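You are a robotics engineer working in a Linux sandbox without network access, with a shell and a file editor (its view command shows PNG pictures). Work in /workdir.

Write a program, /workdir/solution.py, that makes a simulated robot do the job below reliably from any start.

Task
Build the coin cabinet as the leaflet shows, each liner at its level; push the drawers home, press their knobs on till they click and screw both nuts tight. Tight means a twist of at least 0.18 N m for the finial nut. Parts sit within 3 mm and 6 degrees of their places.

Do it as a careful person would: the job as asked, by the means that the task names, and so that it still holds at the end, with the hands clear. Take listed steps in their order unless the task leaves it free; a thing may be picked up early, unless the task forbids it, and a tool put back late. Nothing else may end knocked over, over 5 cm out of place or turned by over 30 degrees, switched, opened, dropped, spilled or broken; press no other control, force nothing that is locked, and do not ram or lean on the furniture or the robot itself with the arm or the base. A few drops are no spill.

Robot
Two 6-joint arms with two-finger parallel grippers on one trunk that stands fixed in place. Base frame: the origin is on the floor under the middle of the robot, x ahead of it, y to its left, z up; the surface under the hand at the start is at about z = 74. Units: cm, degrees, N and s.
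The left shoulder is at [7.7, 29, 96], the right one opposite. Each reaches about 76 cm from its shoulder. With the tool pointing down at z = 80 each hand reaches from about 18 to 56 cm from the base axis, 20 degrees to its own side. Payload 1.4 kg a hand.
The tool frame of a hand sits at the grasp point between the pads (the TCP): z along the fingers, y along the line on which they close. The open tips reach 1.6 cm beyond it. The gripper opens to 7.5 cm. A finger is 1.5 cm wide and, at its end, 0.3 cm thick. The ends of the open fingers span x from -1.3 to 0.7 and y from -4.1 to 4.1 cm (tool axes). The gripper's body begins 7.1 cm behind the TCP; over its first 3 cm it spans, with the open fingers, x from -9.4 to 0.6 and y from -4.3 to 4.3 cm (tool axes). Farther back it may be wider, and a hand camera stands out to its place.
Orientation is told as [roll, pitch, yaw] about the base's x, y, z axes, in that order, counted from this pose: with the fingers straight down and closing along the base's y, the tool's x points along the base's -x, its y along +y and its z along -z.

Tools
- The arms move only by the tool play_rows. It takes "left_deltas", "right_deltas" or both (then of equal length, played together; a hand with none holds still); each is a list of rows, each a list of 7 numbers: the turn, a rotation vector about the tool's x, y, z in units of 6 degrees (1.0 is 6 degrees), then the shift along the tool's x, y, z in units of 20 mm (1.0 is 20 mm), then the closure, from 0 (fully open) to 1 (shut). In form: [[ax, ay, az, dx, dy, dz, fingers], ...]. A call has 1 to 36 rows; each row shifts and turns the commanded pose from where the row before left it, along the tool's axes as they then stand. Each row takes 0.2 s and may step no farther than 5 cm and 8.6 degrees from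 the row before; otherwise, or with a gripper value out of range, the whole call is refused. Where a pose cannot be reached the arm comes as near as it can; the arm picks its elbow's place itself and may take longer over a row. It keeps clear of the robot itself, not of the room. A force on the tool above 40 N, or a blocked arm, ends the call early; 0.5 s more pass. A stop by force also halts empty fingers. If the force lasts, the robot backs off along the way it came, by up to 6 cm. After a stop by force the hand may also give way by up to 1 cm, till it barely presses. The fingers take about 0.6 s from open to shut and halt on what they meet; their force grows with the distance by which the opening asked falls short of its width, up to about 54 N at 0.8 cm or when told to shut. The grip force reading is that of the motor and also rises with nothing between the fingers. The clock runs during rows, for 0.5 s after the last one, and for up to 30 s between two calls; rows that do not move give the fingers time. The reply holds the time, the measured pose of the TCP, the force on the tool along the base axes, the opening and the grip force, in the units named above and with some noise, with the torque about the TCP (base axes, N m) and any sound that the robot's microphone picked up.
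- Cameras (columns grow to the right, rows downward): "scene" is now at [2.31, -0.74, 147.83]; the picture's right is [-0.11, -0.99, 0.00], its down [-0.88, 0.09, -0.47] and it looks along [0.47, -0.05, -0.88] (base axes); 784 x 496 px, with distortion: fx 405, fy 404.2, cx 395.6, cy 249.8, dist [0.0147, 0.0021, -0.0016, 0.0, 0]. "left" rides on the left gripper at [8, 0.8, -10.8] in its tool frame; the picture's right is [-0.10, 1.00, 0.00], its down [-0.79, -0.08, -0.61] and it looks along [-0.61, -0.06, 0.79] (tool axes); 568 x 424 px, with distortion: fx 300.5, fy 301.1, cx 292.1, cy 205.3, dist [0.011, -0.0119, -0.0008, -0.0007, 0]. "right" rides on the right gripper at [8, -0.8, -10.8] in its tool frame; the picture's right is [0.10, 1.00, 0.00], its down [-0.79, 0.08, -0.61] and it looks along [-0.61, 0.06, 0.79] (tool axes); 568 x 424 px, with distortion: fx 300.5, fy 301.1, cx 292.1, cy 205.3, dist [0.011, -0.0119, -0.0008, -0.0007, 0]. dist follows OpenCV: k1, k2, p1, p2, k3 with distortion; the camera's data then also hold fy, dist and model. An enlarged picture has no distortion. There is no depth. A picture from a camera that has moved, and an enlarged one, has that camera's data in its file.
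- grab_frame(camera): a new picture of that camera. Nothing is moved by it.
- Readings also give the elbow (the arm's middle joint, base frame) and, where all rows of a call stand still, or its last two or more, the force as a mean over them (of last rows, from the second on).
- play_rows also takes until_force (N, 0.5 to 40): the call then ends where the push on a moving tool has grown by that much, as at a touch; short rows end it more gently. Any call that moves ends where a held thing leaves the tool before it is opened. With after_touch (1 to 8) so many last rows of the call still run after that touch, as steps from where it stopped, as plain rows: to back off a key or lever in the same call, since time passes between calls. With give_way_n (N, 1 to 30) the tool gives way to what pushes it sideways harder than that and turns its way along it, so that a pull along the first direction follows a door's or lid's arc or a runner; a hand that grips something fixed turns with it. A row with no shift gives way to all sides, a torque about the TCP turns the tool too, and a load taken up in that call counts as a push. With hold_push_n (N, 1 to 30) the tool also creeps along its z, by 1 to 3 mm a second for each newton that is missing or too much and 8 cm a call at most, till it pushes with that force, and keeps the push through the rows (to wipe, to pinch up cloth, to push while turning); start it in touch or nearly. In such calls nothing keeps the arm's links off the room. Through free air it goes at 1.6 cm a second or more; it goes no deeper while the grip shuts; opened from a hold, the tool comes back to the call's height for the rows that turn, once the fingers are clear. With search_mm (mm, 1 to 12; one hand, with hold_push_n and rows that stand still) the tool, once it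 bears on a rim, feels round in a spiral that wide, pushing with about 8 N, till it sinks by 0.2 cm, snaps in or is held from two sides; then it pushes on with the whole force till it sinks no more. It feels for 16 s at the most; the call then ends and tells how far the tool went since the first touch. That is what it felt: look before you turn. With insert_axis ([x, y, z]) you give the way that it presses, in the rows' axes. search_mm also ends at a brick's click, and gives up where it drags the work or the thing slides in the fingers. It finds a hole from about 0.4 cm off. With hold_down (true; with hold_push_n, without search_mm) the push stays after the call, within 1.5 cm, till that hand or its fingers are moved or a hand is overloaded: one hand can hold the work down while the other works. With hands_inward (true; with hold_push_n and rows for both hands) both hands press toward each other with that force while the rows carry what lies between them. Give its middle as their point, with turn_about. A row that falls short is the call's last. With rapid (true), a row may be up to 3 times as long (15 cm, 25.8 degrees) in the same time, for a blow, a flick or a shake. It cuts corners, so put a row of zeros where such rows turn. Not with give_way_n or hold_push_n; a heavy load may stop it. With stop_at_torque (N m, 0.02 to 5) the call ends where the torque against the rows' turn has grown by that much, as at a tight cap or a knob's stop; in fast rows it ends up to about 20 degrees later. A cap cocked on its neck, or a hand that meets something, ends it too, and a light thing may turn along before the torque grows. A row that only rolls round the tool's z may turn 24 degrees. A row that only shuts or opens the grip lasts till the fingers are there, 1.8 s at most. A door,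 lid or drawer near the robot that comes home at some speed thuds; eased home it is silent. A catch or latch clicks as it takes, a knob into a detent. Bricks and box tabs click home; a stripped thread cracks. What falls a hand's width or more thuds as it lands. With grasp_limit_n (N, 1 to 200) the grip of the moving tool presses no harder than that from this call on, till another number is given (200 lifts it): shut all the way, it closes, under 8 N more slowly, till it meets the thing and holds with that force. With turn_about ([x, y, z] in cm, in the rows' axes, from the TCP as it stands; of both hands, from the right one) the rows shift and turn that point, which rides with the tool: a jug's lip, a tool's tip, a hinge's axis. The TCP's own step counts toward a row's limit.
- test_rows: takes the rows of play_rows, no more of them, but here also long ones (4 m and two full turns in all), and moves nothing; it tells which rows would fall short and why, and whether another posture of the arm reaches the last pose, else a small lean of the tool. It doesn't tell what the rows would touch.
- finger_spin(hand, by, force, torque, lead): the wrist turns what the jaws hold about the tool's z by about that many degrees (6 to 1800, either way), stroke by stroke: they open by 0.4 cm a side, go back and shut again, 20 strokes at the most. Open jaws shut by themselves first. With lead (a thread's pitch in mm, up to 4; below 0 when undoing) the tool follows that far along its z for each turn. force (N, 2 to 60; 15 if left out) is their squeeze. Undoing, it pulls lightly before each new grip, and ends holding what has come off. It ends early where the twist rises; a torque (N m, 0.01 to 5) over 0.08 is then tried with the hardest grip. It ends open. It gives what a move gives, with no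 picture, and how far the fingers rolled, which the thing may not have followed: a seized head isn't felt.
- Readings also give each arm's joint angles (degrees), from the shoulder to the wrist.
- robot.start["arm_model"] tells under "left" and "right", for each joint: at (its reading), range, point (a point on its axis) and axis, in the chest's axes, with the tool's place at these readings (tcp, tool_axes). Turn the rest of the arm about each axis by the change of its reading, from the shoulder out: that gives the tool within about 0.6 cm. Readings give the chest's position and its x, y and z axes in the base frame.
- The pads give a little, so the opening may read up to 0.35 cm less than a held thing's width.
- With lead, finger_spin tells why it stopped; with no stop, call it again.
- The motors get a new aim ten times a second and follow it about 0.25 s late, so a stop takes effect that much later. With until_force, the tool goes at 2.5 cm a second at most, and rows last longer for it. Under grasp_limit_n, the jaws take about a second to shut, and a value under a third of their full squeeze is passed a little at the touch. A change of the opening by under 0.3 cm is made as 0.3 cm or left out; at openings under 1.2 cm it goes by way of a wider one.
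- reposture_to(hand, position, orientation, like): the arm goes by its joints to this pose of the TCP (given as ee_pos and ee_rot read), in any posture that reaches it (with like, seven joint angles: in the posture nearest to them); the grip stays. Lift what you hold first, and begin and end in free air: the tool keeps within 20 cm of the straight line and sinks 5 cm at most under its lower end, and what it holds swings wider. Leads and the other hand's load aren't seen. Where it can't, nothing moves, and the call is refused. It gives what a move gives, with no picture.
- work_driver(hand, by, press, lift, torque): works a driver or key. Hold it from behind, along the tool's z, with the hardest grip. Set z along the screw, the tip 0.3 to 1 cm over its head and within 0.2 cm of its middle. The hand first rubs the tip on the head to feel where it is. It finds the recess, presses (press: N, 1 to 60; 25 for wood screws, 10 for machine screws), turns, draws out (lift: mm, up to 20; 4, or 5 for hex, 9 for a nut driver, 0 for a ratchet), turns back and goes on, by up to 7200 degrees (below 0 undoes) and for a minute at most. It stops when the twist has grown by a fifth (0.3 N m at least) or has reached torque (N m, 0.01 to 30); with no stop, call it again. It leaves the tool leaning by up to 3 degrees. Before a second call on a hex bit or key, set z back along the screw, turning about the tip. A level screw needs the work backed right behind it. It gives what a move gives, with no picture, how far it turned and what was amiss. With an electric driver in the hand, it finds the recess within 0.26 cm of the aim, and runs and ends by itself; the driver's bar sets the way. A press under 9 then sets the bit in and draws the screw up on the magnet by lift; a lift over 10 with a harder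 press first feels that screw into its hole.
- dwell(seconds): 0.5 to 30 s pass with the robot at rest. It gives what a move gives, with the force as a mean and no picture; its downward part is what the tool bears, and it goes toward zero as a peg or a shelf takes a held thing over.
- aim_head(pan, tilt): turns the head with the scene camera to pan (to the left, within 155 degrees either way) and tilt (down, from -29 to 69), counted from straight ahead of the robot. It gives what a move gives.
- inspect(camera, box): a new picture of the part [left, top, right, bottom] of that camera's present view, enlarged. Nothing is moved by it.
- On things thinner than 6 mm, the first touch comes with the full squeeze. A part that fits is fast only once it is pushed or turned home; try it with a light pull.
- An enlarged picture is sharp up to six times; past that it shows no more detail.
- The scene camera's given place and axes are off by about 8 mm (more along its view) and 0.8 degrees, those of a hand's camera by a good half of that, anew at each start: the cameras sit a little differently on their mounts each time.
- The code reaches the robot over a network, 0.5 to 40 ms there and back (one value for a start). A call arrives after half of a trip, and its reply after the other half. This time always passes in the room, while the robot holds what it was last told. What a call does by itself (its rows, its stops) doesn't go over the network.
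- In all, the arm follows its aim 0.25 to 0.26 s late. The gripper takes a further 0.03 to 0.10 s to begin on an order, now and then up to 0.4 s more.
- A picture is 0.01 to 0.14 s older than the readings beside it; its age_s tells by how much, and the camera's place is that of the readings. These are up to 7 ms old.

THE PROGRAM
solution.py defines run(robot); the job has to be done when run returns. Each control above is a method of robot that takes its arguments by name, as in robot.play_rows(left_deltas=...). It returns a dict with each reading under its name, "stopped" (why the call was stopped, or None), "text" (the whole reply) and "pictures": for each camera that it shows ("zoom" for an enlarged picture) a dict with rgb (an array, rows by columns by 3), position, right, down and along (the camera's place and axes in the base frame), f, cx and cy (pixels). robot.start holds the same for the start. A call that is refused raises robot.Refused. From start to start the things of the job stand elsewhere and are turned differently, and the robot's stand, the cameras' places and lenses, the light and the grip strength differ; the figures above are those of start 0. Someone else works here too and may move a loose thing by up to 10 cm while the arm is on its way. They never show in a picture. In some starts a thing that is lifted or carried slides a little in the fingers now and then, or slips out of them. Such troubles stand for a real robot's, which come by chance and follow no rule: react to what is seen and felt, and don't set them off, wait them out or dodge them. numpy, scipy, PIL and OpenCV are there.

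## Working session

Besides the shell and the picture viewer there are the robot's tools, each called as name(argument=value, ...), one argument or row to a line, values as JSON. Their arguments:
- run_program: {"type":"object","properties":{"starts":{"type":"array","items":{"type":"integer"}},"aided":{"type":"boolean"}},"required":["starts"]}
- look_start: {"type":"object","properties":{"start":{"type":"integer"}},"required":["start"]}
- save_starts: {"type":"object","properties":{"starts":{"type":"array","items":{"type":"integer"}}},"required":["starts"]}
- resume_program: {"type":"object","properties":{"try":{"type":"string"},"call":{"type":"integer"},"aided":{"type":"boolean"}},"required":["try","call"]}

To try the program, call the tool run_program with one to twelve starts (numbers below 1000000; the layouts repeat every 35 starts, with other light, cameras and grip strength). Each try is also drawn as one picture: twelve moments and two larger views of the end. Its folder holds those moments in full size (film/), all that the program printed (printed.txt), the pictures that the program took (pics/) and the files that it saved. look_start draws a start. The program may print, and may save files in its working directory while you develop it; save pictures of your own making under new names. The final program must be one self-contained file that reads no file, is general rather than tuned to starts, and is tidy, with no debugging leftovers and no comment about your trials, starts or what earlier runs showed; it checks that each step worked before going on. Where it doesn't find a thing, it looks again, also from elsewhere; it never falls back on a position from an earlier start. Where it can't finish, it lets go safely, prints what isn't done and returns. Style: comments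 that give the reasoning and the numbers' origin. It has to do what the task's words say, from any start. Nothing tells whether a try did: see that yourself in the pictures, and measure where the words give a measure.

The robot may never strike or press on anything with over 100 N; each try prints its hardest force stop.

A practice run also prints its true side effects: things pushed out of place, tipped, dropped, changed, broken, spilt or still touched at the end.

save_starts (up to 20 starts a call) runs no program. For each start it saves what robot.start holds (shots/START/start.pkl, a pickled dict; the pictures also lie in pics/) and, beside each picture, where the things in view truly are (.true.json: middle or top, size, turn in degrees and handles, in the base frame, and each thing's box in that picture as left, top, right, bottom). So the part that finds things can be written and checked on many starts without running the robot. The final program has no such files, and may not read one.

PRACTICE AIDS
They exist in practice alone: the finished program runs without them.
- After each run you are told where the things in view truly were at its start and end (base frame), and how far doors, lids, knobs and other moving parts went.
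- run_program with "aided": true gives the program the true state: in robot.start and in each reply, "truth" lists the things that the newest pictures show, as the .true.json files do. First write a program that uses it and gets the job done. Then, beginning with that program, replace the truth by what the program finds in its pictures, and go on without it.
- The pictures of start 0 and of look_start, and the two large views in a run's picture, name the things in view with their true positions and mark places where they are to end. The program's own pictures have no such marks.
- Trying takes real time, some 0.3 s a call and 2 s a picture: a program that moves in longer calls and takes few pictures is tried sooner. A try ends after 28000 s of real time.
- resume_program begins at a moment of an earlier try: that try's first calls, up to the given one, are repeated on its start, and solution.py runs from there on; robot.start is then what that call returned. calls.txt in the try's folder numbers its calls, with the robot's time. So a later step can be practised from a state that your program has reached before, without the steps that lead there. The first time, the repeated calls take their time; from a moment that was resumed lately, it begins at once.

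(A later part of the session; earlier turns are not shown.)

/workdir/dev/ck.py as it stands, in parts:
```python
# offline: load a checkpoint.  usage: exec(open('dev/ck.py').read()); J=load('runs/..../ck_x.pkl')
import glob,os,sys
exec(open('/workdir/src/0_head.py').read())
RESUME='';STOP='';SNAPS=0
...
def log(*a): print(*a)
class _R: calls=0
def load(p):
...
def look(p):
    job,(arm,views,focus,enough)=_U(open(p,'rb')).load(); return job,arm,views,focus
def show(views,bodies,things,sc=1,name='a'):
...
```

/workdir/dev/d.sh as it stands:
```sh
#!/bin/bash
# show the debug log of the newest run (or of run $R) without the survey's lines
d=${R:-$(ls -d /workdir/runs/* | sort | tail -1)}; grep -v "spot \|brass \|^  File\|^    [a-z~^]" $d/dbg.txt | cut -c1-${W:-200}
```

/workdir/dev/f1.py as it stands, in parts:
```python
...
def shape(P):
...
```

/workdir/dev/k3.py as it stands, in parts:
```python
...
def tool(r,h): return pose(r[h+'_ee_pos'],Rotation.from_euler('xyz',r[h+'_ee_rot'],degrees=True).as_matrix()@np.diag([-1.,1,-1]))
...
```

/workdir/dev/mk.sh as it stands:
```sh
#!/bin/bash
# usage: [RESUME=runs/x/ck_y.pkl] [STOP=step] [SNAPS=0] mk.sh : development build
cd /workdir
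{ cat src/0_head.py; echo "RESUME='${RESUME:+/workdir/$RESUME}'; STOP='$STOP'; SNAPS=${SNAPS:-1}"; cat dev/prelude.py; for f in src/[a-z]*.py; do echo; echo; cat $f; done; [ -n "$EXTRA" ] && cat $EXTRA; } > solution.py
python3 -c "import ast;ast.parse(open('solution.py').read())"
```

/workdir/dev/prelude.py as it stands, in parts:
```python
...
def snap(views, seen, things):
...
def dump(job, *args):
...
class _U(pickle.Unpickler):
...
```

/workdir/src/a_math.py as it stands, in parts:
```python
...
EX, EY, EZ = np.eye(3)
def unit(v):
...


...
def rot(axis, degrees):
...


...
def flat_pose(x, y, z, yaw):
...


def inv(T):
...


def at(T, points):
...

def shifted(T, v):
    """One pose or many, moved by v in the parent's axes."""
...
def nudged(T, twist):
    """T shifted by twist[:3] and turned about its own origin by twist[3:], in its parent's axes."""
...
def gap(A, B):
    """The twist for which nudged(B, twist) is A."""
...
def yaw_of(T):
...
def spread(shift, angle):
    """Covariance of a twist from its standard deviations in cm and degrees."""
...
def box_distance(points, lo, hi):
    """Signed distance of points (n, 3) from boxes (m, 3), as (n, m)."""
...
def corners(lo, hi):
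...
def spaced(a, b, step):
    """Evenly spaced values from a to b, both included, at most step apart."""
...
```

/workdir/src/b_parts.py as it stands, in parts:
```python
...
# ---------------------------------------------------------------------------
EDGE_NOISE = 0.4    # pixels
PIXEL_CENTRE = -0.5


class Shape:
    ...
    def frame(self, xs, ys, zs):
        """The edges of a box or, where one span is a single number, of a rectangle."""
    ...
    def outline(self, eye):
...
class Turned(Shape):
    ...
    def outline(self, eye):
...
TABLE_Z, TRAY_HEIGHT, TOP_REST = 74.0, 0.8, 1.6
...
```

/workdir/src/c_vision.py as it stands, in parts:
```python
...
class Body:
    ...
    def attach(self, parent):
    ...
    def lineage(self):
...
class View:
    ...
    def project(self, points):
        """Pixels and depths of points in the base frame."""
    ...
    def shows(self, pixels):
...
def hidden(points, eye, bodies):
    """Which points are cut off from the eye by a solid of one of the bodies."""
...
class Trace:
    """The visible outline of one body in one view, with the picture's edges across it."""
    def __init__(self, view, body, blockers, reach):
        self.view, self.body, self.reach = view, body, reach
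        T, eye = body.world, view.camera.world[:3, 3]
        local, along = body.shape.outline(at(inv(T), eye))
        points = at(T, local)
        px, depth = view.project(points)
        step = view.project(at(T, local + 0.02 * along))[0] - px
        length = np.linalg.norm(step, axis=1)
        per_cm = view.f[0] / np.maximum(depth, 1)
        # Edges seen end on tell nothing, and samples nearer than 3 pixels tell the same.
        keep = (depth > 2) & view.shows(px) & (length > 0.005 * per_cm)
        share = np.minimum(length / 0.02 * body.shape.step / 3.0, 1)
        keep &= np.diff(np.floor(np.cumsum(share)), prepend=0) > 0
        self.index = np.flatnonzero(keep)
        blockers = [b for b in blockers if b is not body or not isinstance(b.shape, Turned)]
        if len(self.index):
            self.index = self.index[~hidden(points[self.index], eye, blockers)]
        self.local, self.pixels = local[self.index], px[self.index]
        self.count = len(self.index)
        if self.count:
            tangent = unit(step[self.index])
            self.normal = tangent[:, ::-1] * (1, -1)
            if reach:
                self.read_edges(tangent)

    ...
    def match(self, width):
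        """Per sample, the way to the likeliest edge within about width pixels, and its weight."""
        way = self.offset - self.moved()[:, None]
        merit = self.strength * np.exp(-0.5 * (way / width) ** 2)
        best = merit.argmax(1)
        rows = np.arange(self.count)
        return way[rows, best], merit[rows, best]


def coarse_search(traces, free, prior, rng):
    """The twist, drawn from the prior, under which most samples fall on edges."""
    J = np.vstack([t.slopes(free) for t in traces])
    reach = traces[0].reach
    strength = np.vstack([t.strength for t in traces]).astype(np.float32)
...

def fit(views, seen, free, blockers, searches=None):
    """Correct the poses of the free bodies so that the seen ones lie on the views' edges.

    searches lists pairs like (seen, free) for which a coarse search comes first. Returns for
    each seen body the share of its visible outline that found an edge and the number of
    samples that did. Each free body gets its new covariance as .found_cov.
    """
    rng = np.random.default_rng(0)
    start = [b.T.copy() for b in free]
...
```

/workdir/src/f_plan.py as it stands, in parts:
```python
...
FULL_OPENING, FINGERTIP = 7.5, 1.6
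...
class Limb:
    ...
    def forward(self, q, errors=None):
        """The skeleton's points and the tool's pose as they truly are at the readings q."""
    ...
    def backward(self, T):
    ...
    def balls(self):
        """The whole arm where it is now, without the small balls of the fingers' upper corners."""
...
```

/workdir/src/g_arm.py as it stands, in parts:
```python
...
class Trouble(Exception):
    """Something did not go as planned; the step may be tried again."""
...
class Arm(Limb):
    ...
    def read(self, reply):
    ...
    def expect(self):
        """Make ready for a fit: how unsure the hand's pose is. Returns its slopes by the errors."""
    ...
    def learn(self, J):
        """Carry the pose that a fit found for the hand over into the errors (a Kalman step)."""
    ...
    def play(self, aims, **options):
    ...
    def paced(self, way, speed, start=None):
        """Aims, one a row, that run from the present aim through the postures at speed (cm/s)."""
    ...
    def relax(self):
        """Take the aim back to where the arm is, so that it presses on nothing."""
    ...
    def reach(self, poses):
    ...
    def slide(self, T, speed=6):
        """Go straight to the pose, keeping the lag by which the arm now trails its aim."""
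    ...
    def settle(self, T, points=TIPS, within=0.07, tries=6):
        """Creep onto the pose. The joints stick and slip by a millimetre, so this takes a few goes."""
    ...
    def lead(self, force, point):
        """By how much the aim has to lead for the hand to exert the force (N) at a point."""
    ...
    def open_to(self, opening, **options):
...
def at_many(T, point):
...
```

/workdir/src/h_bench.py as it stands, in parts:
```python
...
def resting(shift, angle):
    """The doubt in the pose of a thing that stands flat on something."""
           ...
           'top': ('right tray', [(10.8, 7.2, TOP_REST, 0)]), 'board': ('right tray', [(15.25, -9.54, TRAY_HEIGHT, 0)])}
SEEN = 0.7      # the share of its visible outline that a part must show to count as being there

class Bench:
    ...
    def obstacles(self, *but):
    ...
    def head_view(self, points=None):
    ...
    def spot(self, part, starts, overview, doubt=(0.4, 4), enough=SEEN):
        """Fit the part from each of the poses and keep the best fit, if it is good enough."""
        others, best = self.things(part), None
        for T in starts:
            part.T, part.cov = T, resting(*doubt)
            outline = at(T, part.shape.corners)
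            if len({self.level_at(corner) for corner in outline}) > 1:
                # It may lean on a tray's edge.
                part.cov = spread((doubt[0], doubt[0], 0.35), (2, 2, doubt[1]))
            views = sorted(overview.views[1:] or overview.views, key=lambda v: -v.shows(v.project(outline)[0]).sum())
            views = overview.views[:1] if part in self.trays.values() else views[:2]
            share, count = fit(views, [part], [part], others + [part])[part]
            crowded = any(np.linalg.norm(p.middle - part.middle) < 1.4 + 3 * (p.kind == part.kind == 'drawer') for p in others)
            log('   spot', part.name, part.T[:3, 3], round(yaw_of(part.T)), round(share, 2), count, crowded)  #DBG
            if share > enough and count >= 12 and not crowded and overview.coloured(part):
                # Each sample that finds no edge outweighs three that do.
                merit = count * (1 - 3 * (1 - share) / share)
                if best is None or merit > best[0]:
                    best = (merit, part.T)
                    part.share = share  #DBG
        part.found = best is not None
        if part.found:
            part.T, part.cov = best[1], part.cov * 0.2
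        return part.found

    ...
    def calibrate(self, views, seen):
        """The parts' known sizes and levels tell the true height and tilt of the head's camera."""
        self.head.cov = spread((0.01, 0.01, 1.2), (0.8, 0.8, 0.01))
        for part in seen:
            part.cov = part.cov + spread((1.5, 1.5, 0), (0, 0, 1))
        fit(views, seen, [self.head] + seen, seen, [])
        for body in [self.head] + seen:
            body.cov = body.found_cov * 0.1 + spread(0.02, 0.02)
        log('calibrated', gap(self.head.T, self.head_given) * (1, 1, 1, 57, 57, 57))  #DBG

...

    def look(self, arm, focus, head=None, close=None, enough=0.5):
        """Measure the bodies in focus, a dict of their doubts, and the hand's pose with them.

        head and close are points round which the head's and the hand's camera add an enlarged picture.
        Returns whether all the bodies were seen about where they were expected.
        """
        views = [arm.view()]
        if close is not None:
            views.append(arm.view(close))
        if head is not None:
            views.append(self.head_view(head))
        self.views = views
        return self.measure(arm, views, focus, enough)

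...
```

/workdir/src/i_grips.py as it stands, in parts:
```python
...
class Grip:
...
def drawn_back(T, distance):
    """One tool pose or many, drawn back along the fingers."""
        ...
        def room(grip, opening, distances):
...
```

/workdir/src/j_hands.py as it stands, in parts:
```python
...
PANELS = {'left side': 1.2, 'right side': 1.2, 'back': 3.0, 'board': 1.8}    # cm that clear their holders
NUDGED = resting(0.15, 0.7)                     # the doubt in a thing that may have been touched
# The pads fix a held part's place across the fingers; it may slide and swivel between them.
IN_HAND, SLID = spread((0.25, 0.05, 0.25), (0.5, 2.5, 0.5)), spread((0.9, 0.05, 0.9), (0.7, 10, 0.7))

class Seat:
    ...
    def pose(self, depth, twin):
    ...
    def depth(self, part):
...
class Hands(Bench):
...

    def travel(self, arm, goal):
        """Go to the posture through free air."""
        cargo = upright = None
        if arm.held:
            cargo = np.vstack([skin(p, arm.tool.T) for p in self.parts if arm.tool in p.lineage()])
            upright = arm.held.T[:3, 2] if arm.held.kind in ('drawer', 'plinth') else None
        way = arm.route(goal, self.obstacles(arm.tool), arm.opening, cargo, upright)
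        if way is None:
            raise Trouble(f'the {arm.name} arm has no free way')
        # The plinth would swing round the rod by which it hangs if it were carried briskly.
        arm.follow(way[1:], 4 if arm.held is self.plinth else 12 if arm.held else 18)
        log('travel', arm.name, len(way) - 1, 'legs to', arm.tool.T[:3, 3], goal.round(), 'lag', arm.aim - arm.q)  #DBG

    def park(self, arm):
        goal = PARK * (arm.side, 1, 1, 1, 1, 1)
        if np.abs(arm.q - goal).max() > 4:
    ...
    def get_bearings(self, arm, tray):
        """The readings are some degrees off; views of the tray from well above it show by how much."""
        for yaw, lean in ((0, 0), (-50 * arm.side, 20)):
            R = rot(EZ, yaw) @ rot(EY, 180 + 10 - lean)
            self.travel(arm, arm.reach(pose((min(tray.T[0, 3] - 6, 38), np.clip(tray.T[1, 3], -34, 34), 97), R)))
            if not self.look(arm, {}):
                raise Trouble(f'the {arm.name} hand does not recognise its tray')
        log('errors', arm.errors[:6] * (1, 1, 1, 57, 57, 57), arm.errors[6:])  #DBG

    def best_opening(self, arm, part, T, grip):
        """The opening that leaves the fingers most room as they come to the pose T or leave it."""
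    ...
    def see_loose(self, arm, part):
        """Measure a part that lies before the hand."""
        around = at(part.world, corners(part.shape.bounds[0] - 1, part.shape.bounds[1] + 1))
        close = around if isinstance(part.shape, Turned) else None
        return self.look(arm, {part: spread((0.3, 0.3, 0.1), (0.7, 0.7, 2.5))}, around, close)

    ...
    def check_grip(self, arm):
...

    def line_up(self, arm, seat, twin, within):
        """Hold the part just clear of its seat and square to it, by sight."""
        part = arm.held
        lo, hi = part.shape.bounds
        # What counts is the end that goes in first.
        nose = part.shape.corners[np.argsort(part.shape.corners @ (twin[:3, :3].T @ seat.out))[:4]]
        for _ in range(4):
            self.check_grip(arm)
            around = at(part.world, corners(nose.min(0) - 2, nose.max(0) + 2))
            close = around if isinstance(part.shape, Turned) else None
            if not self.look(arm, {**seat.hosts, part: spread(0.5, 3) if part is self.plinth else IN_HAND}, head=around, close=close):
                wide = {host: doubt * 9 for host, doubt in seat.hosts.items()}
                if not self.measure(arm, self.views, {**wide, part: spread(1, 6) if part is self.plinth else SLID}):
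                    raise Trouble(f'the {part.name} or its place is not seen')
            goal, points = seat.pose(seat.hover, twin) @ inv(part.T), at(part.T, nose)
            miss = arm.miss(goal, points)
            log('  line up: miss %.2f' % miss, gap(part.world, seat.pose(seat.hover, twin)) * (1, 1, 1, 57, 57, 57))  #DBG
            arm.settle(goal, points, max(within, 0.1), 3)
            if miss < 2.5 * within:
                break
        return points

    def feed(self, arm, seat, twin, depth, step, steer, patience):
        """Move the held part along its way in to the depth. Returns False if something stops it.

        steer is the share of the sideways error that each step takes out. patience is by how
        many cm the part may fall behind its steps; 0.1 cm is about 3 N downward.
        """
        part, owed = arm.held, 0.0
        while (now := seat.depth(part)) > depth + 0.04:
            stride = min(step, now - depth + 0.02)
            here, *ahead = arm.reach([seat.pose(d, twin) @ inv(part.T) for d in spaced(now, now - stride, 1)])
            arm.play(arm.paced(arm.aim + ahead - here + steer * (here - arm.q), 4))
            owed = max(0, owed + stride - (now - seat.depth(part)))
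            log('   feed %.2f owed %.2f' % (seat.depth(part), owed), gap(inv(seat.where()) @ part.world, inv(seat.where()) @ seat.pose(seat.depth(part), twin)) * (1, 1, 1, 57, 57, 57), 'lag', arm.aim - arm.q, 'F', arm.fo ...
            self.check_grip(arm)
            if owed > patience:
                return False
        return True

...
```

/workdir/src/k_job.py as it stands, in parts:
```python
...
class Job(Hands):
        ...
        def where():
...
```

```bash
cd /workdir; python3 - <<'E'
p='/workdir/src/c_vision.py'; s=open(p).read()
s=s.replace('''        self.local, self.pixels = local[self.index], px[self.index]
''','''        self.local, self.pixels = local[self.index], px[self.index]
        self.noise = np.hypot(EDGE_NOISE, SHAPE_ERROR * per_cm[self.index])
''')
s=s.replace('''        return way[rows, best], merit[rows, best]
''','''        return way[rows, best], merit[rows, best]

    def commit(self):
        """Forget all edges but the ones on which the samples lie now."""
        way = np.abs(self.offset - self.moved()[:, None]) + 99 * (self.strength == 0)
        self.strength = self.strength * ((way == way.min(1, keepdims=True)) & (way < 1.2 + self.noise[:, None]))
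''')
i=s.index("def fit(views")
s=s[:i]+'''def doubt_of(bodies):
    return block_diag(*[b.cov + 1e-12 * np.eye(6) for b in bodies])


def nudge_all(bodies, twist):
    for i, body in enumerate(bodies):
        body.T = nudged(body.T, twist[6 * i:6 * i + 6])


def refine(traces, free, start, widths):
    """Least squares on the traces' matches, and on the free bodies' poses as they were at the start.

    Each free body gets its new covariance as .found_cov.
    """
    info = np.linalg.inv(doubt_of(free))
    for width in widths:
        off = np.concatenate([gap(b.T, T) for b, T in zip(free, start)])
        H, pull = info.copy(), -info @ off
        for t in traces:
            way, weight = t.match(width)
            J = t.slopes(free)
            # Neighbouring samples share their errors: a trace counts as 30 samples at most.
            weight = weight * min(1, 30 / t.count) / t.noise ** 2
            H += J.T @ (J * weight[:, None])
            pull += J.T @ (way * weight)
        nudge_all(free, np.linalg.solve(H, pull))
    cov = np.linalg.inv(H)
    for i, body in enumerate(free):
        body.found_cov = cov[6 * i:6 * i + 6, 6 * i:6 * i + 6]


def fit(views, seen, free, blockers, searches=None):
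    """Correct the poses of the free bodies so that the seen ones lie on the views' edges.

    searches lists pairs like (seen, free) for which a coarse search comes first. Returns the traces.
    """
    rng = np.random.default_rng(0)
    start = [b.T for b in free]

    def trace(bodies, reach):
        traces = [Trace(v, b, blockers, reach) for v in views for b in bodies]
        return [t for t in traces if t.count >= 3]

    for shown, moved in [(seen, free)] if searches is None else searches:
        traces = trace(shown, 0)
        if traces:
            J = np.vstack([t.slopes(moved) for t in traces])
            doubt = np.percentile(np.sqrt(((J @ doubt_of(moved)) * J).sum(1)), 85)
            if doubt > 1.0:
                traces = trace(shown, int(np.clip(3 * doubt + 2, 5, 70)))
                nudge_all(moved, coarse_search(traces, moved, doubt_of(moved), rng))
    for widths in ((2.5, 2.0, 1.5), (1.5, 1.0, 1.0, 0.8, 0.8)):
        traces = trace(seen, 6)
        refine(traces, free, start, widths)
    return traces


def support(traces, bodies):
    """The share of the bodies' visible outline that lies on edges, and the number of samples that do."""
    good = total = 0
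    for t in traces:
        if t.body in bodies:
            way, weight = t.match(0.7 + 0.7 * t.noise[:, None])
            good, total = good + int(((np.abs(way) < 0.8 + t.noise) & (weight > 0.15)).sum()), total + t.count
    return good / max(total, 1), good
'''
open(p,'w').write(s)
p='/workdir/src/b_parts.py'; s=open(p).read()
s=s.replace("EDGE_NOISE = 0.4    # pixels\n","EDGE_NOISE = 0.4    # pixels\nSHAPE_ERROR = 0.025  # cm\n")
open(p,'w').write(s)
p='/workdir/src/h_bench.py'; s=open(p).read()
s=s.replace("share, count = fit(views, [part], [part], others + [part])[part]","share, count = support(fit(views, [part], [part], others + [part]), [part])")
s=s.replace("part.T, part.cov = best[1], part.cov * 0.2","part.T, part.cov = best[1], part.cov * 0.1 + KNOWN")
s=s.replace('''        for body in [self.head] + seen:
            body.cov = body.found_cov * 0.1 + spread(0.02, 0.02)
''','''        self.head.cov = spread(0.15, 0.1)
        for part in seen:
            part.cov = KNOWN
''')
s=s.replace("SEEN = 0.7 ","KNOWN = resting(0.1, 0.4)\nSEEN = 0.7 ")
i=s.index('    def look(self, arm, focus')
s=s[:i]+'''    def look(self, arms, focus, head=None, close=None):
        """Measure the bodies in focus, a dict of their doubts, and the hands' poses with them.

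        head and close are points round which the head's and the hands' cameras add an enlarged picture.
        Returns whether all the bodies were seen about where they were expected.
        """
        self.views = []
        for arm in arms:
            self.views += [arm.view()] + ([] if close is None else [arm.view(close)])
        if head is not None:
            self.views.append(self.head_view(head))
        return self.measure(arms, focus)

    def measure(self, arms, focus, enough=0.5):
        """Lay the shapes over the last pictures one by one, then make one scene of what was matched."""
        dump(self, arms, self.views, focus)  #DBG
        things, middle = self.things(), at(arms[0].tool.T, (-3, 0, 3))
        # The things around steady the hands' poses. What is built into something else moves with it.
        around = [p for p in things if p not in focus and not isinstance(p.shape, Turned)
                  and all(arm in arms or arm.tool not in p.lineage() for arm in self.arms)
                  and any(v.shows(v.project(at(p.world, p.shape.corners))[0]).any() for v in self.views)]
        around.sort(key=lambda p: box_distance(at(inv(p.world), [middle]), *(b[None] for b in p.shape.bounds))[0, 0])
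        seen, tools = list(focus) + around[:7], [arm.tool for arm in arms]
        free = list(dict.fromkeys([*tools, *focus, *(p.lineage()[-1] for p in seen), self.head]))
        slopes = [arm.expect() for arm in arms]
        doubts = {body: body.cov for body in focus}
        for body, doubt in focus.items():
            body.cov = doubt
        start, traces = [b.T for b in free], []
        standing = [p for p in seen if p.lineage()[-1] not in tools]
        for view in self.views:
            eye = view.camera.lineage()[-1]
            searches = [(standing, [eye])] + [([p for p in seen if b in p.lineage()], [
                b] + [t for t in tools if t is not eye and t in b.lineage()]) for b in focus]
            for t in fit([view], seen, free, things, searches):
                t.commit()
                traces.append(t)
        alone = {b: support(traces, [b]) for b in focus}  #DBG
        refine(traces, free, start, (40, 15, 6, 3, 2, 2))
        good = all(share > enough and count >= 12 for share, count in [support(traces, g) for g in [seen, *([b] for b in focus)]])
        log(' look', snap(self.views, seen, things), good, *[f'{a.name} {gap(a.tool.T, T) * (1, 1, 1, 57, 57, 57)}' for a, T in zip(arms, start)], *[f'\\n      {b.name} {gap(b.T, start[free.index(b)]) * (1, 1, 1, 57, 57, 57)} ' + ' '.join('%.2f/%d' % support([t for t in traces if t.view is v], [b]) for v in self.views) for b in focus], '|', *['%d' % (100 * support(traces, [p])[0]) for p in around[:7]])  #DBG
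        for body, doubt in doubts.items():
            body.cov = KNOWN if good else doubt
        if good:
            for arm, J in zip(arms, slopes):
                arm.learn(J)
        else:
            for body, T in zip(free, start):
                body.T = T
        return good
'''
s=s.replace("        alone = {b: support(traces, [b]) for b in focus}  #DBG\n","")
open(p,'w').write(s)

p='/workdir/src/j_hands.py'; s=open(p).read()
s=s.replace("self.look(arm, {})","self.look([arm], {})").replace("self.look(arm, {part: spread((0.3, 0.3, 0.1), (0.7, 0.7, 2.5))}","self.look([arm], {part: spread((0.3, 0.3, 0.05), (0.5, 0.5, 2.5))}")
s=s.replace("NUDGED = resting(0.15, 0.7)                     #","NUDGED = spread((0.15, 0.15, 0.01), (0.05, 0.05, 0.7))      #")
s=s.replace("IN_HAND, SLID = spread((0.25, 0.05, 0.25), (0.5, 2.5, 0.5)), spread((0.9, 0.05, 0.9), (0.7, 10, 0.7))","IN_HAND, SLID = spread((0.25, 0.08, 0.25), (0.7, 2.5, 0.7)), spread((0.9, 0.1, 0.9), (1, 10, 1))")
i=s.index("    def line_up("); j=s.index("    def feed(self")
s=s[:i]+'''    def watch(self, arm, point, subjects, postures):
        """Bring the free hand's camera to where it sees the point from another side than the head does.

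        The subjects should show round the point, and the other arm needs room at each of its postures.
        """
        turns = [rot(EZ, azimuth) @ rot(EY, 90 + dip) @ rot(EZ, roll)
                 for azimuth in range(-120, 121, 15) for dip in (10, 30, 50, 70) for roll in range(0, 360, 45)]
        # These places in the tool's frame show in the free half of the picture, well beyond the fingertips.
        T = np.array([pose(point, R) @ pose(-np.array(p)) for R in turns for p in ((0, 0, 7), (-2, 0, 11), (-4, 0, 16))])
        q, slack = arm.backward(T)
        eyes = at_many(T, arm.camera.T[:3, 3])
        sine = np.linalg.norm(np.cross(unit(point - eyes), unit(point - self.head.T[:3, 3])), axis=1)
        score = sine - 0.02 * np.linalg.norm(point - eyes, axis=1) - 0.0005 * np.abs(q - arm.q).sum(1)
        order = [k for k in np.argsort(-score) if slack[k] > 8 and sine[k] > 0.5][:400]
        worker, here = arm.other, arm.other.q
        for worker.q in postures + [here]:
            worker.tool.T = worker.forward(worker.q)[1]
            order = [k for k, room in zip(order, arm.room(q[order], self.obstacles(), FULL_OPENING)) if room > 1.25] if order else []
        centres, radii = worker.balls()
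        marks = [at(s.world, s.shape.outline(at(inv(s.world), point + EZ))[0]) for s in subjects]
        marks = [m[np.argsort(np.linalg.norm(m - point, axis=1))[:300:6]] for m in marks]

        def shown(eye, points):
            rays = unit(points - eye)
            along = np.clip((centres - eye) @ rays.T, 0, np.linalg.norm(points - eye, axis=1))
            cut = (np.linalg.norm(eye + along[..., None] * rays - centres[:, None], axis=2) < radii[:, None]).any(0)
            return np.mean(~cut & ~hidden(points, eye, self.things()))

        order = sorted(order[:90], key=lambda k: -score[k] - 0.4 * sum(math.log(shown(eyes[k], m) + 0.02) for m in marks))
        arm.open_to(FULL_OPENING)
        for k in order[:3]:
            log(' watch', arm.name, 'from', eyes[k] - point, 'sine %.2f' % sine[k], [round(shown(eyes[k], m), 2) for m in marks])  #DBG
            if self.travel(arm, q[k], must=False):
                return True
        return False

    def nose(self, part, seat, twin):
        """The corners of the end that goes in first, in the part's frame."""
        return part.shape.corners[np.argsort(part.shape.corners @ (twin[:3, :3].T @ seat.out))[:4]]

    def see_held(self, arms, seat, twin):
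        """Measure the held part against its hosts."""
        self.check_grip(arms[0])
        part = arms[0].held
        nose = self.nose(part, seat, twin)
        around = at(part.world, corners(nose.min(0) - 2, nose.max(0) + 2))
        usual, wide = (spread(0.5, 3), spread(1, 7)) if part is self.plinth else (IN_HAND, SLID)
        if not (self.look(arms, {**seat.hosts, part: usual}, around, around if isinstance(part.shape, Turned) else None)
                or self.measure(arms, {**{host: 9 * doubt for host, doubt in seat.hosts.items()}, part: wide})):
            raise Trouble(f'the {part.name} or its place is not seen')

    def line_up(self, arms, seat, twin, within):
        """Hold the part just clear of its seat and square to it, by sight."""
        arm, part = arms[0], arms[0].held
        for _ in range(4):
            self.see_held(arms, seat, twin)
            goal, points = seat.pose(seat.hover, twin) @ inv(part.T), at(part.T, self.nose(part, seat, twin))
            miss = arm.miss(goal, points)
            log('  line up: miss %.2f' % miss, gap(part.world, seat.pose(seat.hover, twin)) * (1, 1, 1, 57, 57, 57))  #DBG
            arm.settle(goal, points, within, 3)
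            if miss < 3 * within:
                break

'''+s[j:]
s=s.replace('''    def travel(self, arm, goal):
        """Go to the posture through free air."""''','''    def travel(self, arm, goal, must=True):
        """Go to the posture through free air. Returns whether there was a way."""''')
s=s.replace('''        if way is None:
            raise Trouble(f'the {arm.name} arm has no free way')
''','''        if way is None and must:
            raise Trouble(f'the {arm.name} arm has no free way')
        if way is None:
            return False
''').replace("'lag', arm.aim - arm.q)  #DBG\n\n    def park","'lag', arm.aim - arm.q)  #DBG\n        return True\n\n    def park")
i=s.index("    def feed(self")
s=s[:i]+'''    def astray(self, arm, seat, twin):
        """How far the held part's nose lies beside its way in, at the worst corner."""
        part = arm.held
        return arm.miss(seat.pose(seat.depth(part), twin) @ inv(part.T), at(part.T, self.nose(part, seat, twin)))

    def step(self, arm, seat, twin, stride, steer):
        """Move the held part in by the stride and take out the share steer of its sideways error."""
        part = arm.held
        now = seat.depth(part)
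        here, *ahead = arm.reach([seat.pose(d, twin) @ inv(part.T) for d in spaced(now, now - stride, 1)])
        arm.play(arm.paced(arm.aim + ahead - here + steer * (here - arm.q), 4))
        log('   step %.2f -> %.2f astray %.2f' % (stride, seat.depth(part), self.astray(arm, seat, twin)), gap(inv(seat.where()) @ part.world, inv(seat.where()) @ seat.pose(seat.depth(part), twin)) * (1, 1, 1, 57, 57, 57), 'lag', (arm.aim - arm.q).round(1), 'F', arm.force)  #DBG
        self.check_grip(arm)
        return now - seat.depth(part)

    def feed(self, arm, seat, twin, depth, stride, steer, patience):
        """Move the held part in to the depth. Returns False if something stops it.

        patience is by how many cm the part may fall behind its steps; 0.1 cm is 2 to 3 N downward.
        """
        owed = 0.0
        while (left := seat.depth(arm.held) - depth) > 0.04:
            asked = min(stride, left + 0.02)
            owed = max(0, owed + asked - self.step(arm, seat, twin, asked, steer))
            if owed > patience:
                return False
        return True

    def wiggle(self, arm, seat, twin, radius):
        """Rub the part round in a spiral on what stops it. Returns whether it sank in."""
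        part = arm.held
        now = seat.depth(part)
        nose = at(part.world, self.nose(part, seat, twin).mean(0))
        push = arm.lead(-2.5 * seat.where()[:3, :3] @ seat.out, nose)
        poses = []
        for share in np.linspace(0, 1, 34):
            angle, r = 6 * np.pi * share, radius * (0.4 + 0.6 * share)
            shift = now * seat.out + r * (math.cos(angle) * np.cross(seat.out, EY) + math.sin(angle) * EY)
            poses.append(seat.where() @ pose(shift, rot(seat.out, 2.5 * r * math.sin(1.6 * angle))) @ twin @ inv(part.T))
        # While the joints keep moving, their friction cancels out: the spiral needs no lead but the push.
        arm.play(arm.reach(poses + [seat.pose(now, twin) @ inv(part.T)] * 2) + push)
        log('   wiggle %.2f: %.2f' % (radius, seat.depth(part)), gap(inv(seat.where()) @ part.world, inv(seat.where()) @ seat.pose(seat.depth(part), twin)) * (1, 1, 1, 57, 57, 57), 'lag', (arm.aim - arm.q).round(1), 'F', arm.force)  #DBG

    def pass_gate(self, arm, seat, twin, gate, steer):
        """Ease the part through a place where it has to fit. Returns whether it went through."""
        beyond = max(gate - 0.6, 0.2)
        for radius in (0.6, 0.9, 1.2, None):
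            if self.feed(arm, seat, twin, beyond, 0.17, steer, 0.3 if radius == 0.6 else 0.45):
                return True
            if radius:
                self.wiggle(arm, seat, twin, radius)
        return False

    def feed_in(self, arm, seat, stop):
        """Take the part from its hover through the gates and home. Returns whether it got there."""
        part, twin = arm.held, stop.twin
        first = max(seat.gates, default=0)
        # The joints take up their play on the way down; the last errors go just above the first gate.
        self.feed(arm, seat, twin, first + 0.3, 0.25, 0.7, 1.2)
        for _ in range(5 * bool(seat.gates)):
            if self.astray(arm, seat, twin) > 0.08 and seat.depth(part) > first + 0.05:
                self.step(arm, seat, twin, 0.02, 0.7)
        for gate in seat.gates:
            if gate < first and not self.feed(arm, seat, twin, gate + 0.25, 0.8, 0.2, 0.7):
                return False
            if not self.pass_gate(arm, seat, twin, gate, 0.3 if gate == first else 0):
                return False
        self.feed(arm, seat, twin, stop.short + 0.3, 0.8, 0, 0.7)
        # A part that goes all the way is fed on until it bears on its seat.
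        self.feed(arm, seat, twin, stop.short or -0.6, 0.17, 0, 0.25)
        return seat.depth(part) < stop.short + 0.3

    def let_go(self, arm, host):
        part = arm.held
        arm.relax()
        part.attach(host)
        arm.held = None
        arm.open_to(self.best_opening(arm, part, arm.tool.T, arm.grip))
        arm.slide(drawn_back(arm.tool.T, arm.grip.back + 0.3))

    def put(self, arm, seat, stop, host):
        """Carry the held part to its seat, feed it in and let go."""
        part, twin, arms = arm.held, stop.twin, [arm]
        log('PUT', part.name, arm.name, seat.where()[:3, 3], stop.short)  #DBG
        self.travel(arm, arm.reach(seat.pose(seat.hover + 0.3, twin) @ inv(part.T)))
        if seat.gates:
            way = [seat.pose(d, twin) @ inv(part.T) for d in spaced(seat.hover, stop.short, 5)]
            mouth = at(seat.pose(seat.gates[0], twin), self.nose(part, seat, twin).mean(0))
            if self.watch(arm.other, mouth, [part, *seat.hosts], list(arm.reach(way + [drawn_back(way[-1], arm.grip.back)]))):
                arms.append(arm.other)
        for _ in range(3):
            self.line_up(arms, seat, twin, 0.12 if seat.gates else 0.3)
            if self.feed_in(arm, seat, stop):
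                break
            arm.relax()
            arm.slide(shifted(arm.tool.T, seat.where()[:3, :3] @ seat.out * (seat.hover + 0.3 - seat.depth(part))), 4)
        else:
            raise Trouble(f'the {part.name} does not go in')
        self.let_go(arm, host)
        if part is self.plinth:
            part.T = flat_pose(*part.T[:2, 3], TABLE_Z, yaw_of(part.T))
        doubt = NUDGED * 4 if part is self.plinth else spread(0.15, 1)
        if not self.look(arms, {**seat.hosts, part: doubt}, at(part.world, part.shape.corners)):
            raise Trouble(f'the {part.name} is not seen in its place')
        log(' placed', part.name, gap(inv(seat.where()) @ part.world, inv(seat.where()) @ seat.pose(stop.short, twin)) * (1, 1, 1, 57, 57, 57))  #DBG
'''
open(p,'w').write(s)
p='/workdir/dev/ck.py'; s=open(p).read()
s=s.replace("job,(arm,views,focus,enough)=_U(open(p,'rb')).load(); return job,arm,views,focus","job,(arms,views,focus)=_U(open(p,'rb')).load(); return job,arms,views,focus")
open(p,'w').write(s)
E
dev/mk.sh
```

```text
(no output)
```

run_program(
  starts=[0],
)

```text
start 0: the program ran to its end; ended at 236 s after 215 calls; force stops 0; side effects: cc back is still touched; picture: runs/019_start0/film.png
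truly, at the start (base frame, cm): cabinet plinth middle [51.1, -2.7, 82.0], turned -92.0 degrees; cabinet side middle [52.9, 35.8, 80.8], turned 179.0 degrees; cabinet side middle [52.6, 17.8, 80.8], turned 179.0 degrees; cabinet back middle [58.2, 26.8, 80.5], turned -91.0 degrees; coin drawer middle [31.9, 34.6, 75.9], turned -91.0 degrees; dime liner middle [42.1, -19.7, 75.7], turned -90.0 degrees; coin drawer middle [31.7, 19.6, 75.9], turned -91.0 degrees; cent liner middle [28.6, -13.6, 75.7], turned -116.0 degrees; coin drawer middle [44.3, 34.5, 75.9], turned -91.0 degrees; nickel liner middle [42.1, -32.7, 75.7], turned -90.0 degrees; coin drawer middle [44.1, 19.5, 75.9], turned -91.0 degrees; quarter liner middle [31.3, -32.7, 75.7], turned -90.0 degrees; cabinet top middle [54.3, -22.3, 76.8], turned -90.0 degrees; name board middle [58.7, -39.0, 76.8], turned -90.0 degrees; drawer knob middle [30.6, -45.1, 75.7], turned -134.0 degrees; drawer knob middle [34.7, -42.7, 76.1], turned -90.0 degrees
truly, at the end (base frame, cm): cabinet plinth middle [42.7, -1.8, 82.0], turned -90.0 degrees; cabinet side middle [42.7, 4.4, 81.4], turned -90.0 degrees; cabinet side middle [42.7, -8.1, 81.4], turned 90.0 degrees; cabinet back middle [58.8, 26.9, 83.2], turned -81.0 degrees; coin drawer middle [31.8, 34.2, 75.9], turned -89.0 degrees; dime liner middle [42.1, -19.7, 75.7], turned -90.0 degrees; coin drawer middle [32.0, 19.2, 75.9], turned -89.0 degrees; cent liner middle [28.6, -13.6, 75.7], turned -116.0 degrees; coin drawer middle [44.2, 34.4, 75.9], turned -89.0 degrees; nickel liner middle [42.1, -32.7, 75.7], turned -90.0 degrees; coin drawer middle [44.4, 19.3, 75.9], turned -89.0 degrees; quarter liner middle [31.3, -32.7, 75.7], turned -90.0 degrees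; cabinet top middle [54.3, -22.3, 76.8], turned -90.0 degrees; name board middle [58.7, -39.0, 76.8], turned -90.0 degrees; drawer knob middle [30.6, -45.1, 75.7], turned -134.0 degrees; drawer knob middle [34.7, -42.7, 76.1], turned -90.0 degrees
failed at back ed
    raise Trouble(f'the {self.name} arm {reply["stopped"]}')
<run_path>.Trouble: the left arm stopped in row 6 (left hand): the held thing left the tool; the commanded pose is now the measured one
```

```bash
cd /workdir; W=160 dev/d.sh | grep -v "^travel" | sed -n '/CHECKPOINT left side/,$p' | head -100
```

```text
=== CHECKPOINT left side call 67 real 54 t 70.2
TAKE left side left score -1.8 tcp [ 1.82  0.   11.25] z [ 0.5   0.   -0.87] x [-0.87  0.   -0.5 ] skew True to [43.05  5.16 75.22] 0
 look #9 c71 True left [-0.04  0.22  0.07  0.04 -0.08  0.01] 
      left side [-0.08  0.11 -0.02 -0.07  0.44  0.29] 0.96/291 0.97/972 | 51 97 81 79 79 99 80
 at grip, miss [-0.07 -0.04 -0.08 -0.05  0.03 -0.02] opening 3.12
 closed 1.48 [-0.12  0.01  0.05  0.02  0.38 -0.12]
PUT left side left [43.05  5.16 75.22] 0
 watch right from [ -4.02 -17.48  -4.44] sine 1.00 [np.float64(0.86), np.float64(0.94)]
 look #10 c86 True left [ 0.19 -0.06 -0.1   0.76 -0.1   0.23] right [-0.18 -0.16 -0.22 -0.34  0.37  0.41] 
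      plinth [ 0.04  0.   -0.    0.01  0.01  0.05] 0.00/0 0.99/95 0.94/185 
      left side [-0.26 -0.    0.06 -0.23 -1.45 -0.17] 0.93/135 0.80/550 0.55/158 | 92 87 98 100
  line up: miss 0.49 [ 0.3  -0.11  0.24  0.89 -1.22 -0.01]
 look #11 c92 True left [-0.03 -0.07  0.05 -0.17  0.11 -0.26] right [ 0.03  0.   -0.04 -0.05 -0.04  0.13] 
      plinth [-0.03 -0.01  0.    0.02 -0.   -0.05] 0.00/0 1.00/97 0.93/176 
      left side [ 0.02  0.02  0.02 -0.1  -0.18  0.09] 0.94/135 0.79/542 0.53/141 | 91 87 97 100 86 83
  line up: miss 0.32 [ 0.19 -0.11  0.17 -0.16 -0.52 -0.09]
   step 0.25 -> 15.33 astray 0.22 [-0.2   0.07  0.    0.25  0.49 -0.14] lag [ 0.1 -0.5  0.5 -0.7  0.1 -0. ] F [ 2.3 -1.3  0.8]
   step 0.25 -> 14.97 astray 0.10 [-0.05  0.07  0.    0.08  0.18  0.07] lag [ 0.  -0.4  0.1 -0.4  0.1 -0. ] F [ 6.5 -4.7  1. ]
   step 0.02 -> 14.93 astray 0.08 [ 0.    0.06  0.   -0.18 -0.03  0.13] lag [-0.1  0.  -0.6  0.   0.2  0. ] F [ 6.7 -4.4  1.7]
   step 0.17 -> 14.83 astray 0.05 [ 0.    0.05  0.   -0.18 -0.03  0.03] lag [-0.1  0.  -0.5 -0.   0.3 -0. ] F [ 3.3 -3.   1. ]
   step 0.17 -> 14.74 astray 0.12 [ 0.05 -0.11  0.   -0.17 -0.12 -0.07] lag [-0.  -0.2 -0.  -0.2  0.3 -0. ] F [-4.7  4.  -4.9]
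   step 0.17 -> 14.56 astray 0.06 [-0.05 -0.04  0.   -0.09  0.08 -0.02] lag [-0.  -0.2  0.  -0.4  0.3  0. ] F [ 1.9 -1.5  0.1]
   step 0.17 -> 14.25 astray 0.14 [-0.14 -0.    0.    0.08  0.28 -0.02] lag [ 0.  -0.3 -0.1 -0.5  0.3  0.1] F [ 5.5 -4.3  0.4]
   step 0.17 -> 14.17 astray 0.16 [-0.16  0.01  0.    0.08  0.28 -0.02] lag [ 0.  -0.3  0.2 -0.8  0.4  0.1] F [-0.8  1.7 -2.7]
   step 0.09 -> 14.15 astray 0.03 [-0.   -0.03  0.   -0.01  0.08  0.03] lag [ 0.  -0.4  0.5 -0.9  0.3  0.1] F [ 1.2 -0.9  0. ]
   step 0.07 -> 14.15 astray 0.03 [-0.01 -0.03  0.   -0.01  0.08  0.03] lag [ 0.  -0.5  0.8 -1.1  0.4  0.1] F [ 1.4 -1.3 -0.3]
   step 0.07 -> 13.92 astray 0.04 [-0.03  0.01  0.    0.08  0.18  0.08] lag [-0.  -0.6  0.6 -0.9  0.3  0.1] F [ 3.2 -2.9  1.1]
   step 0.80 -> 13.05 astray 0.08 [-0.08  0.    0.    0.08  0.28 -0.01] lag [ 0.  -0.6  0.5 -0.9  0.4  0.1] F [ 1.2 -0.9 -0.4]
   step 0.80 -> 12.35 astray 0.08 [-0.07  0.01  0.    0.08  0.28 -0.01] lag [-0.  -0.7  0.9 -1.3  0.5  0.1] F [ 3.6 -3.6  0.5]
   step 0.80 -> 11.45 astray 0.13 [ 0.05  0.1   0.   -0.18 -0.03  0.16] lag [-0.2 -0.2 -0.2 -0.4  0.5  0.1] F [ 5.1 -3.7  1.3]
   step 0.80 -> 10.66 astray 0.09 [ 0.03  0.07  0.   -0.09 -0.03  0.11] lag [-0.2 -0.3 -0.1 -0.5  0.5  0.1] F [ 3.4 -2.7 -0.1]
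   step 0.80 -> 9.95 astray 0.08 [ 0.02  0.07  0.   -0.17 -0.13  0.07] lag [-0.2 -0.  -0.3 -0.3  0.5  0. ] F [ 3.4 -2.   1.1]
   step 0.80 -> 9.23 astray 0.06 [-0.03 -0.05  0.   -0.17 -0.13 -0.03] lag [-0.1 -0.  -0.1 -0.5  0.5  0.1] F [ 2.9 -1.1  0.7]
   step 0.80 -> 8.46 astray 0.03 [ 0.    0.01  0.   -0.17 -0.13  0.07] lag [-0.1  0.1 -0.2 -0.5  0.5  0.1] F [ 0.2 -0.6 -0.1]
   step 0.80 -> 7.76 astray 0.08 [-0.07 -0.02  0.    0.08  0.08  0.02] lag [ 0.  -0.2  0.6 -1.2  0.4  0.2] F [ 2.1 -1.3  0.4]
   step 0.80 -> 6.88 astray 0.11 [-0.1  -0.04  0.    0.09 -0.02 -0.08] lag [ 0.1 -0.1  0.2 -0.9  0.3  0.1] F [0.2 0.5 0.1]
   step 0.80 -> 6.09 astray 0.09 [-0.08  0.02  0.    0.09 -0.02 -0.08] lag [ 0.1 -0.   0.1 -0.8  0.4  0.1] F [1.2 0.2 1.1]
   step 0.80 -> 5.27 astray 0.09 [-0.08  0.04  0.    0.09 -0.02 -0.08] lag [ 0.1 -0.  -0.  -0.8  0.3  0.1] F [-0.2  1.4  0.4]
   step 0.80 -> 4.50 astray 0.16 [-0.    0.15  0.    0.09 -0.13  0.03] lag [-0.1  0.2 -0.2 -0.6  0.3 -0. ] F [-0.5  0.1  0.8]
   step 0.80 -> 3.58 astray 0.10 [-0.05  0.07  0.    0.17  0.08 -0.12] lag [ 0.  -0.1  0.  -0.8  0.3 -0.1] F [-3.5  2.5 -0.9]
   step 0.80 -> 2.93 astray 0.12 [-0.1   0.06  0.    0.26  0.18 -0.07] lag [ 0.1 -0.2  0.4 -1.3  0.3 -0. ] F [-0.1  0.5 -0.5]
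   step 0.80 -> 2.07 astray 0.18 [-0.03  0.17  0.    0.26  0.18  0.03] lag [-0.1 -0.2  0.4 -1.3  0.3 -0.1] F [-1.4 -1.   0.2]
   step 0.80 -> 1.28 astray 0.21 [-0.18  0.1   0.    0.43  0.38 -0.18] lag [ 0.1 -0.4  0.7 -1.8  0.3 -0.1] F [-0.6  1.   0.9]
   step 0.57 -> 0.77 astray 0.20 [-0.17  0.1   0.    0.34  0.28 -0.12] lag [ 0.1 -0.2  0.6 -1.8  0.2 -0.1] F [-1.  -0.8  0.3]
   step 0.17 -> 0.55 astray 0.22 [-0.15  0.14  0.    0.34  0.28 -0.12] lag [ 0.  -0.3  0.5 -1.7  0.3 -0.2] F [-0.3  0.3  0.8]
   step 0.17 -> 0.36 astray 0.20 [-0.13  0.13  0.    0.34  0.28 -0.12] lag [ 0.  -0.3  0.6 -1.7  0.3 -0.2] F [-0.4  0.8  0.7]
   step 0.17 -> 0.18 astray 0.21 [-0.1   0.18  0.    0.26  0.18  0.03] lag [-0.  -0.2  0.3 -1.4  0.2 -0.1] F [0.7 0.4 0.8]
   step 0.17 -> 0.13 astray 0.16 [-0.09  0.13  0.    0.26  0.18  0.03] lag [ 0.  -0.1  0.6 -1.7  0.2 -0. ] F [-2.2  1.7  2.1]
   step 0.17 -> 0.08 astray 0.19 [-0.09  0.16  0.    0.34  0.18  0.08] lag [ 0.  -0.1  0.8 -2.   0.1 -0. ] F [-1.4  0.1  6.7]
   step 0.17 -> 0.01 astray 0.20 [-0.11  0.17  0.    0.43  0.09  0.03] lag [ 0.1  0.1  0.8 -2.1 -0.  -0. ] F [-0.1 -0.7  9. ]
 look #12 c135 True left [ 0.07  0.06  0.07 -0.22 -0.07  0.  ] right [-0.07 -0.01  0.02  0.   -0.01  0.12] 
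      plinth [ 0.01 -0.07  0.   -0.01 -0.02 -0.12] 0.96/262 1.00/39 0.56/78 
      left side [ 0.17 -0.14  0.05 -0.92 -0.08  0.27] 0.92/217 0.77/240 0.86/176 | 86 98 98 0 90 80 97
 placed left side [ 0.06  0.01  0.14 -0.48 -0.09  0.2 ]
=== CHECKPOINT right side call 135 real 100 t 140.0
TAKE right side right score -0.7 tcp [-4.53  0.   10.92] z [ 0.87  0.   -0.5 ] x [-0.5   0.   -0.87] skew False to [43.05 -7.92 75.2 ] 0
 look #13 c140 True right [-0.07 -0.15 -0.17 -0.91  0.1  -0.25] 
      right side [ 0.01 -0.01 -0.04 -0.   -0.   -0.09] 0.95/111 0.98/977 | 97 82 79 89 92 87 0
 at grip, miss [-0.07 -0.03 -0.07 -0.09  0.13 -0.2 ] opening 3.12
 closed 1.34 [-0.11  0.01 -0.01 -0.18  0.03 -0.17]
PUT right side right [42.98 -7.86 75.11] 0
 watch left from [ 6.1  18.3   4.53] sine 0.99 [np.float64(0.56), np.float64(0.76)]
 look #14 c155 True right [-0.16  0.12 -0.05 -0.09  0.26  0.47] left [ 0.26 -0.05 -0.09  0.33 -0.38  0.45] 
      plinth [ 0.04 -0.02  0.   -0.07  0.05  0.12] 0.00/0 0.97/200 0.92/144 
      right side [-0.26 -0.1  -0.22  0.47 -1.02 -0.14] 0.98/89 0.89/654 0.00/0 | 91 100 85 88 84 79 74
  line up: miss 0.80 [-0.65  0.02  0.39 -0.21 -0.24  1.06]
 look #15 c160 True right [-0.05  0.1   0.02  0.15  0.02  0.2 ] left [ 0.01 -0.04 -0.02 -0.03 -0.04  0.02] 
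      plinth [ 0.02 -0.02  0.    0.    0.04 -0.02] 0.00/0 0.96/196 0.95/129 
      right side [-0.01  0.01 -0.02 -0.12 -0.2  -0.14] 0.98/137 0.88/708 0.00/0 | 90 100 86 89 88 79 73
  line up: miss 0.21 [-0.01  0.17 -0.01  0.03 -0.38  0.3 ]
   step 0.25 -> 15.25 astray 0.34 [-0.15 -0.29  0.   -0.55  0.27 -0.08] lag [ 0.1  0.8 -1.   0.  -0.7  0.2] F [ 2.2  3.9 -0.8]
   step 0.25 -> 15.08 astray 0.18 [-0.1  -0.14  0.   -0.24  0.28  0.02] lag [ 0.2  0.9 -0.7 -0.5 -0.9  0.3] F [ 2.3  3.2 -0.1]
   step 0.10 -> 15.01 astray 0.09 [-0.01  0.08  0.   -0.03 -0.12  0.05] lag [-0.   0.9 -0.7 -0.2 -0.7  0.2] F [0.6 0.5 0.2]
   step 0.02 -> 14.99 astray 0.02 [ 0.01  0.01  0.   -0.03 -0.12 -0.05] lag [-0.1  0.9 -0.8 -0.2 -0.5  0.2] F [ 0.  -0.8  0.2]
   step 0.17 -> 14.87 astray 0.13 [ 0.12  0.04  0.    0.07 -0.23 -0.08] lag [-0.   0.8 -0.8  0.1 -0.5  0.3] F [ 0.2 -0.3 -0.4]
   step 0.17 -> 14.68 astray 0.10 [ 0.08 -0.05  0.    0.02 -0.13 -0.07] lag [ 0.1  0.9 -0.9  0.1 -0.6  0.3] F [0.4 0.8 1. ]
   step 0.17 -> 14.51 astray 0.07 [ 0.06  0.02  0.    0.02 -0.13 -0.08] lag [-0.   0.8 -0.8  0.1 -0.5  0.2] F [-0.4  0.8  1.2]
   step 0.17 -> 14.37 astray 0.14 [ 0.11 -0.08  0.   -0.04  0.17 -0.08] lag [ 0.3  0.7 -0.4 -0.3 -0.8  0.4] F [-1.3 -1.2 -0.9]
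   step 0.17 -> 14.24 astray 0.04 [ 0.01 -0.03  0.   -0.14  0.26  0.04] lag [ 0.2  0.6 -0.1 -0.7 -0.9  0.4] F [-0.1  0.7  0.3]
   step 0.16 -> 14.08 astray 0.12 [ 0.01 -0.11  0.   -0.14  0.26  0.04] lag [ 0.4  0.7 -0.2 -0.8 -1.   0.5] F [-0.9  0.4  0.5]
   step 0.80 -> 13.15 astray 0.06 [ 0.05  0.03  0.    0.27 -0.15  0.09] lag [ 0.3  0.9 -1.   0.3 -1.   0.5] F [-0.5 -0.7  0.2]
   step 0.80 -> 12.46 astray 0.07 [ 0.06 -0.04  0.    0.21 -0.06 -0.01] lag [ 0.4  1.  -0.8 -0.  -1.1  0.4] F [0.  0.4 1.2]
   step 0.80 -> 11.56 astray 0.03 [ 0.    0.02  0.    0.26 -0.07  0.05] lag [ 0.3  1.  -1.   0.3 -1.1  0.4] F [0.1 0.1 0.9]
   step 0.80 -> 10.64 astray 0.09 [ 0.06  0.07  0.   -0.    0.11  0.  ] lag [ 0.3  0.4 -0.6  0.1 -1.1  0.4] F [-1.8 -1.8 -2.2]
   step 0.80 -> 10.05 astray 0.08 [ 0.08  0.    0.    0.05  0.1  -0.03] lag [ 0.4  0.7 -0.4 -0.4 -1.2  0.4] F [-0.5 -0.5  0.7]
   step 0.80 -> 9.23 astray 0.10 [ 0.07 -0.05  0.    0.04  0.09 -0.14] lag [ 0.5  0.7 -0.4 -0.4 -1.2  0.3] F [-0.4  0.4  0.7]
   step 0.80 -> 8.49 astray 0.03 [-0.01  0.02  0.   -0.01  0.18 -0.05] lag [ 0.4  0.7 -0.1 -0.8 -1.2  0.3] F [-0.5 -0.2 -0.1]
   step 0.80 -> 7.54 astray 0.08 [-0.06  0.04  0.   -0.07  0.27  0.05] lag [ 0.3  0.6 -0.2 -0.7 -1.3  0.3] F [ 0.6  2.1 -0.7]
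   step 0.80 -> 6.71 astray 0.04 [ 0.01  0.03  0.   -0.02 -0.04  0.12] lag [ 0.3  0.6 -0.6 -0.  -1.2  0.5] F [-2.2 -4.  -1. ]
   step 0.80 -> 5.98 astray 0.10 [ 0.08 -0.05  0.   -0.12 -0.05 -0.06] lag [ 0.4  0.6 -0.4 -0.3 -1.1  0.5] F [-0.9  0.   0.6]
   step 0.80 -> 5.12 astray 0.03 [ 0.03 -0.01  0.   -0.28  0.04  0.06] lag [ 0.3  0.4 -0.3 -0.4 -1.1  0.6] F [0.2 0.7 1.1]
   step 0.80 -> 4.43 astray 0.04 [-0.02  0.04  0.   -0.23 -0.07  0.04] lag [ 0.1  0.6 -0.2 -0.6 -0.9  0.5] F [-0.8 -0.2  0.3]
   step 0.80 -> 3.52 astray 0.04 [ 0.02  0.01  0.   -0.23 -0.17  0.12] lag [ 0.1  0.4 -0.5  0.  -1.   0.7] F [-0.9 -0.2  1.5]
   step 0.80 -> 2.74 astray 0.13 [ 0.09 -0.09  0.   -0.23 -0.18  0.01] lag [ 0.3  0.4 -0.5  0.1 -1.   0.8] F [-0.5  2.7  0.8]
   step 0.80 -> 1.84 astray 0.06 [ 0.03 -0.05  0.   -0.4   0.11  0.04] lag [ 0.2  0.2 -0.2 -0.4 -1.   0.8] F [-1.3 -0.3  0.7]
   step 0.80 -> 1.09 astray 0.10 [ 0.03 -0.09  0.   -0.45  0.1  -0.05] lag [ 0.2  0.2 -0.  -0.7 -0.9  0.7] F [-2.2  0.8  1.2]
   step 0.38 -> 0.88 astray 0.10 [ 0.03 -0.08  0.   -0.35 -0.   -0.08] lag [ 0.1  0.5  0.  -1.  -0.8  0.7] F [-0.1  1.6  1.1]
   step 0.17 -> 0.70 astray 0.11 [ 0.06 -0.08  0.   -0.4  -0.   -0.07] lag [ 0.1  0.4  0.2 -1.  -0.7  0.8] F [-0.8  0.5  1.7]
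   step 0.17 -> 0.51 astray 0.15 [ 0.08 -0.12  0.   -0.45 -0.   -0.06] lag [ 0.2  0.4  0.1 -1.  -0.7  0.9] F [-3.2 -0.1  4.1]
   step 0.17 -> 0.43 astray 0.23 [ 0.13 -0.17  0.   -0.5  -0.21 -0.14] lag [ 0.2  0.5  0.  -0.9 -0.5  1. ] F [-7.   0.7  8.4]
```

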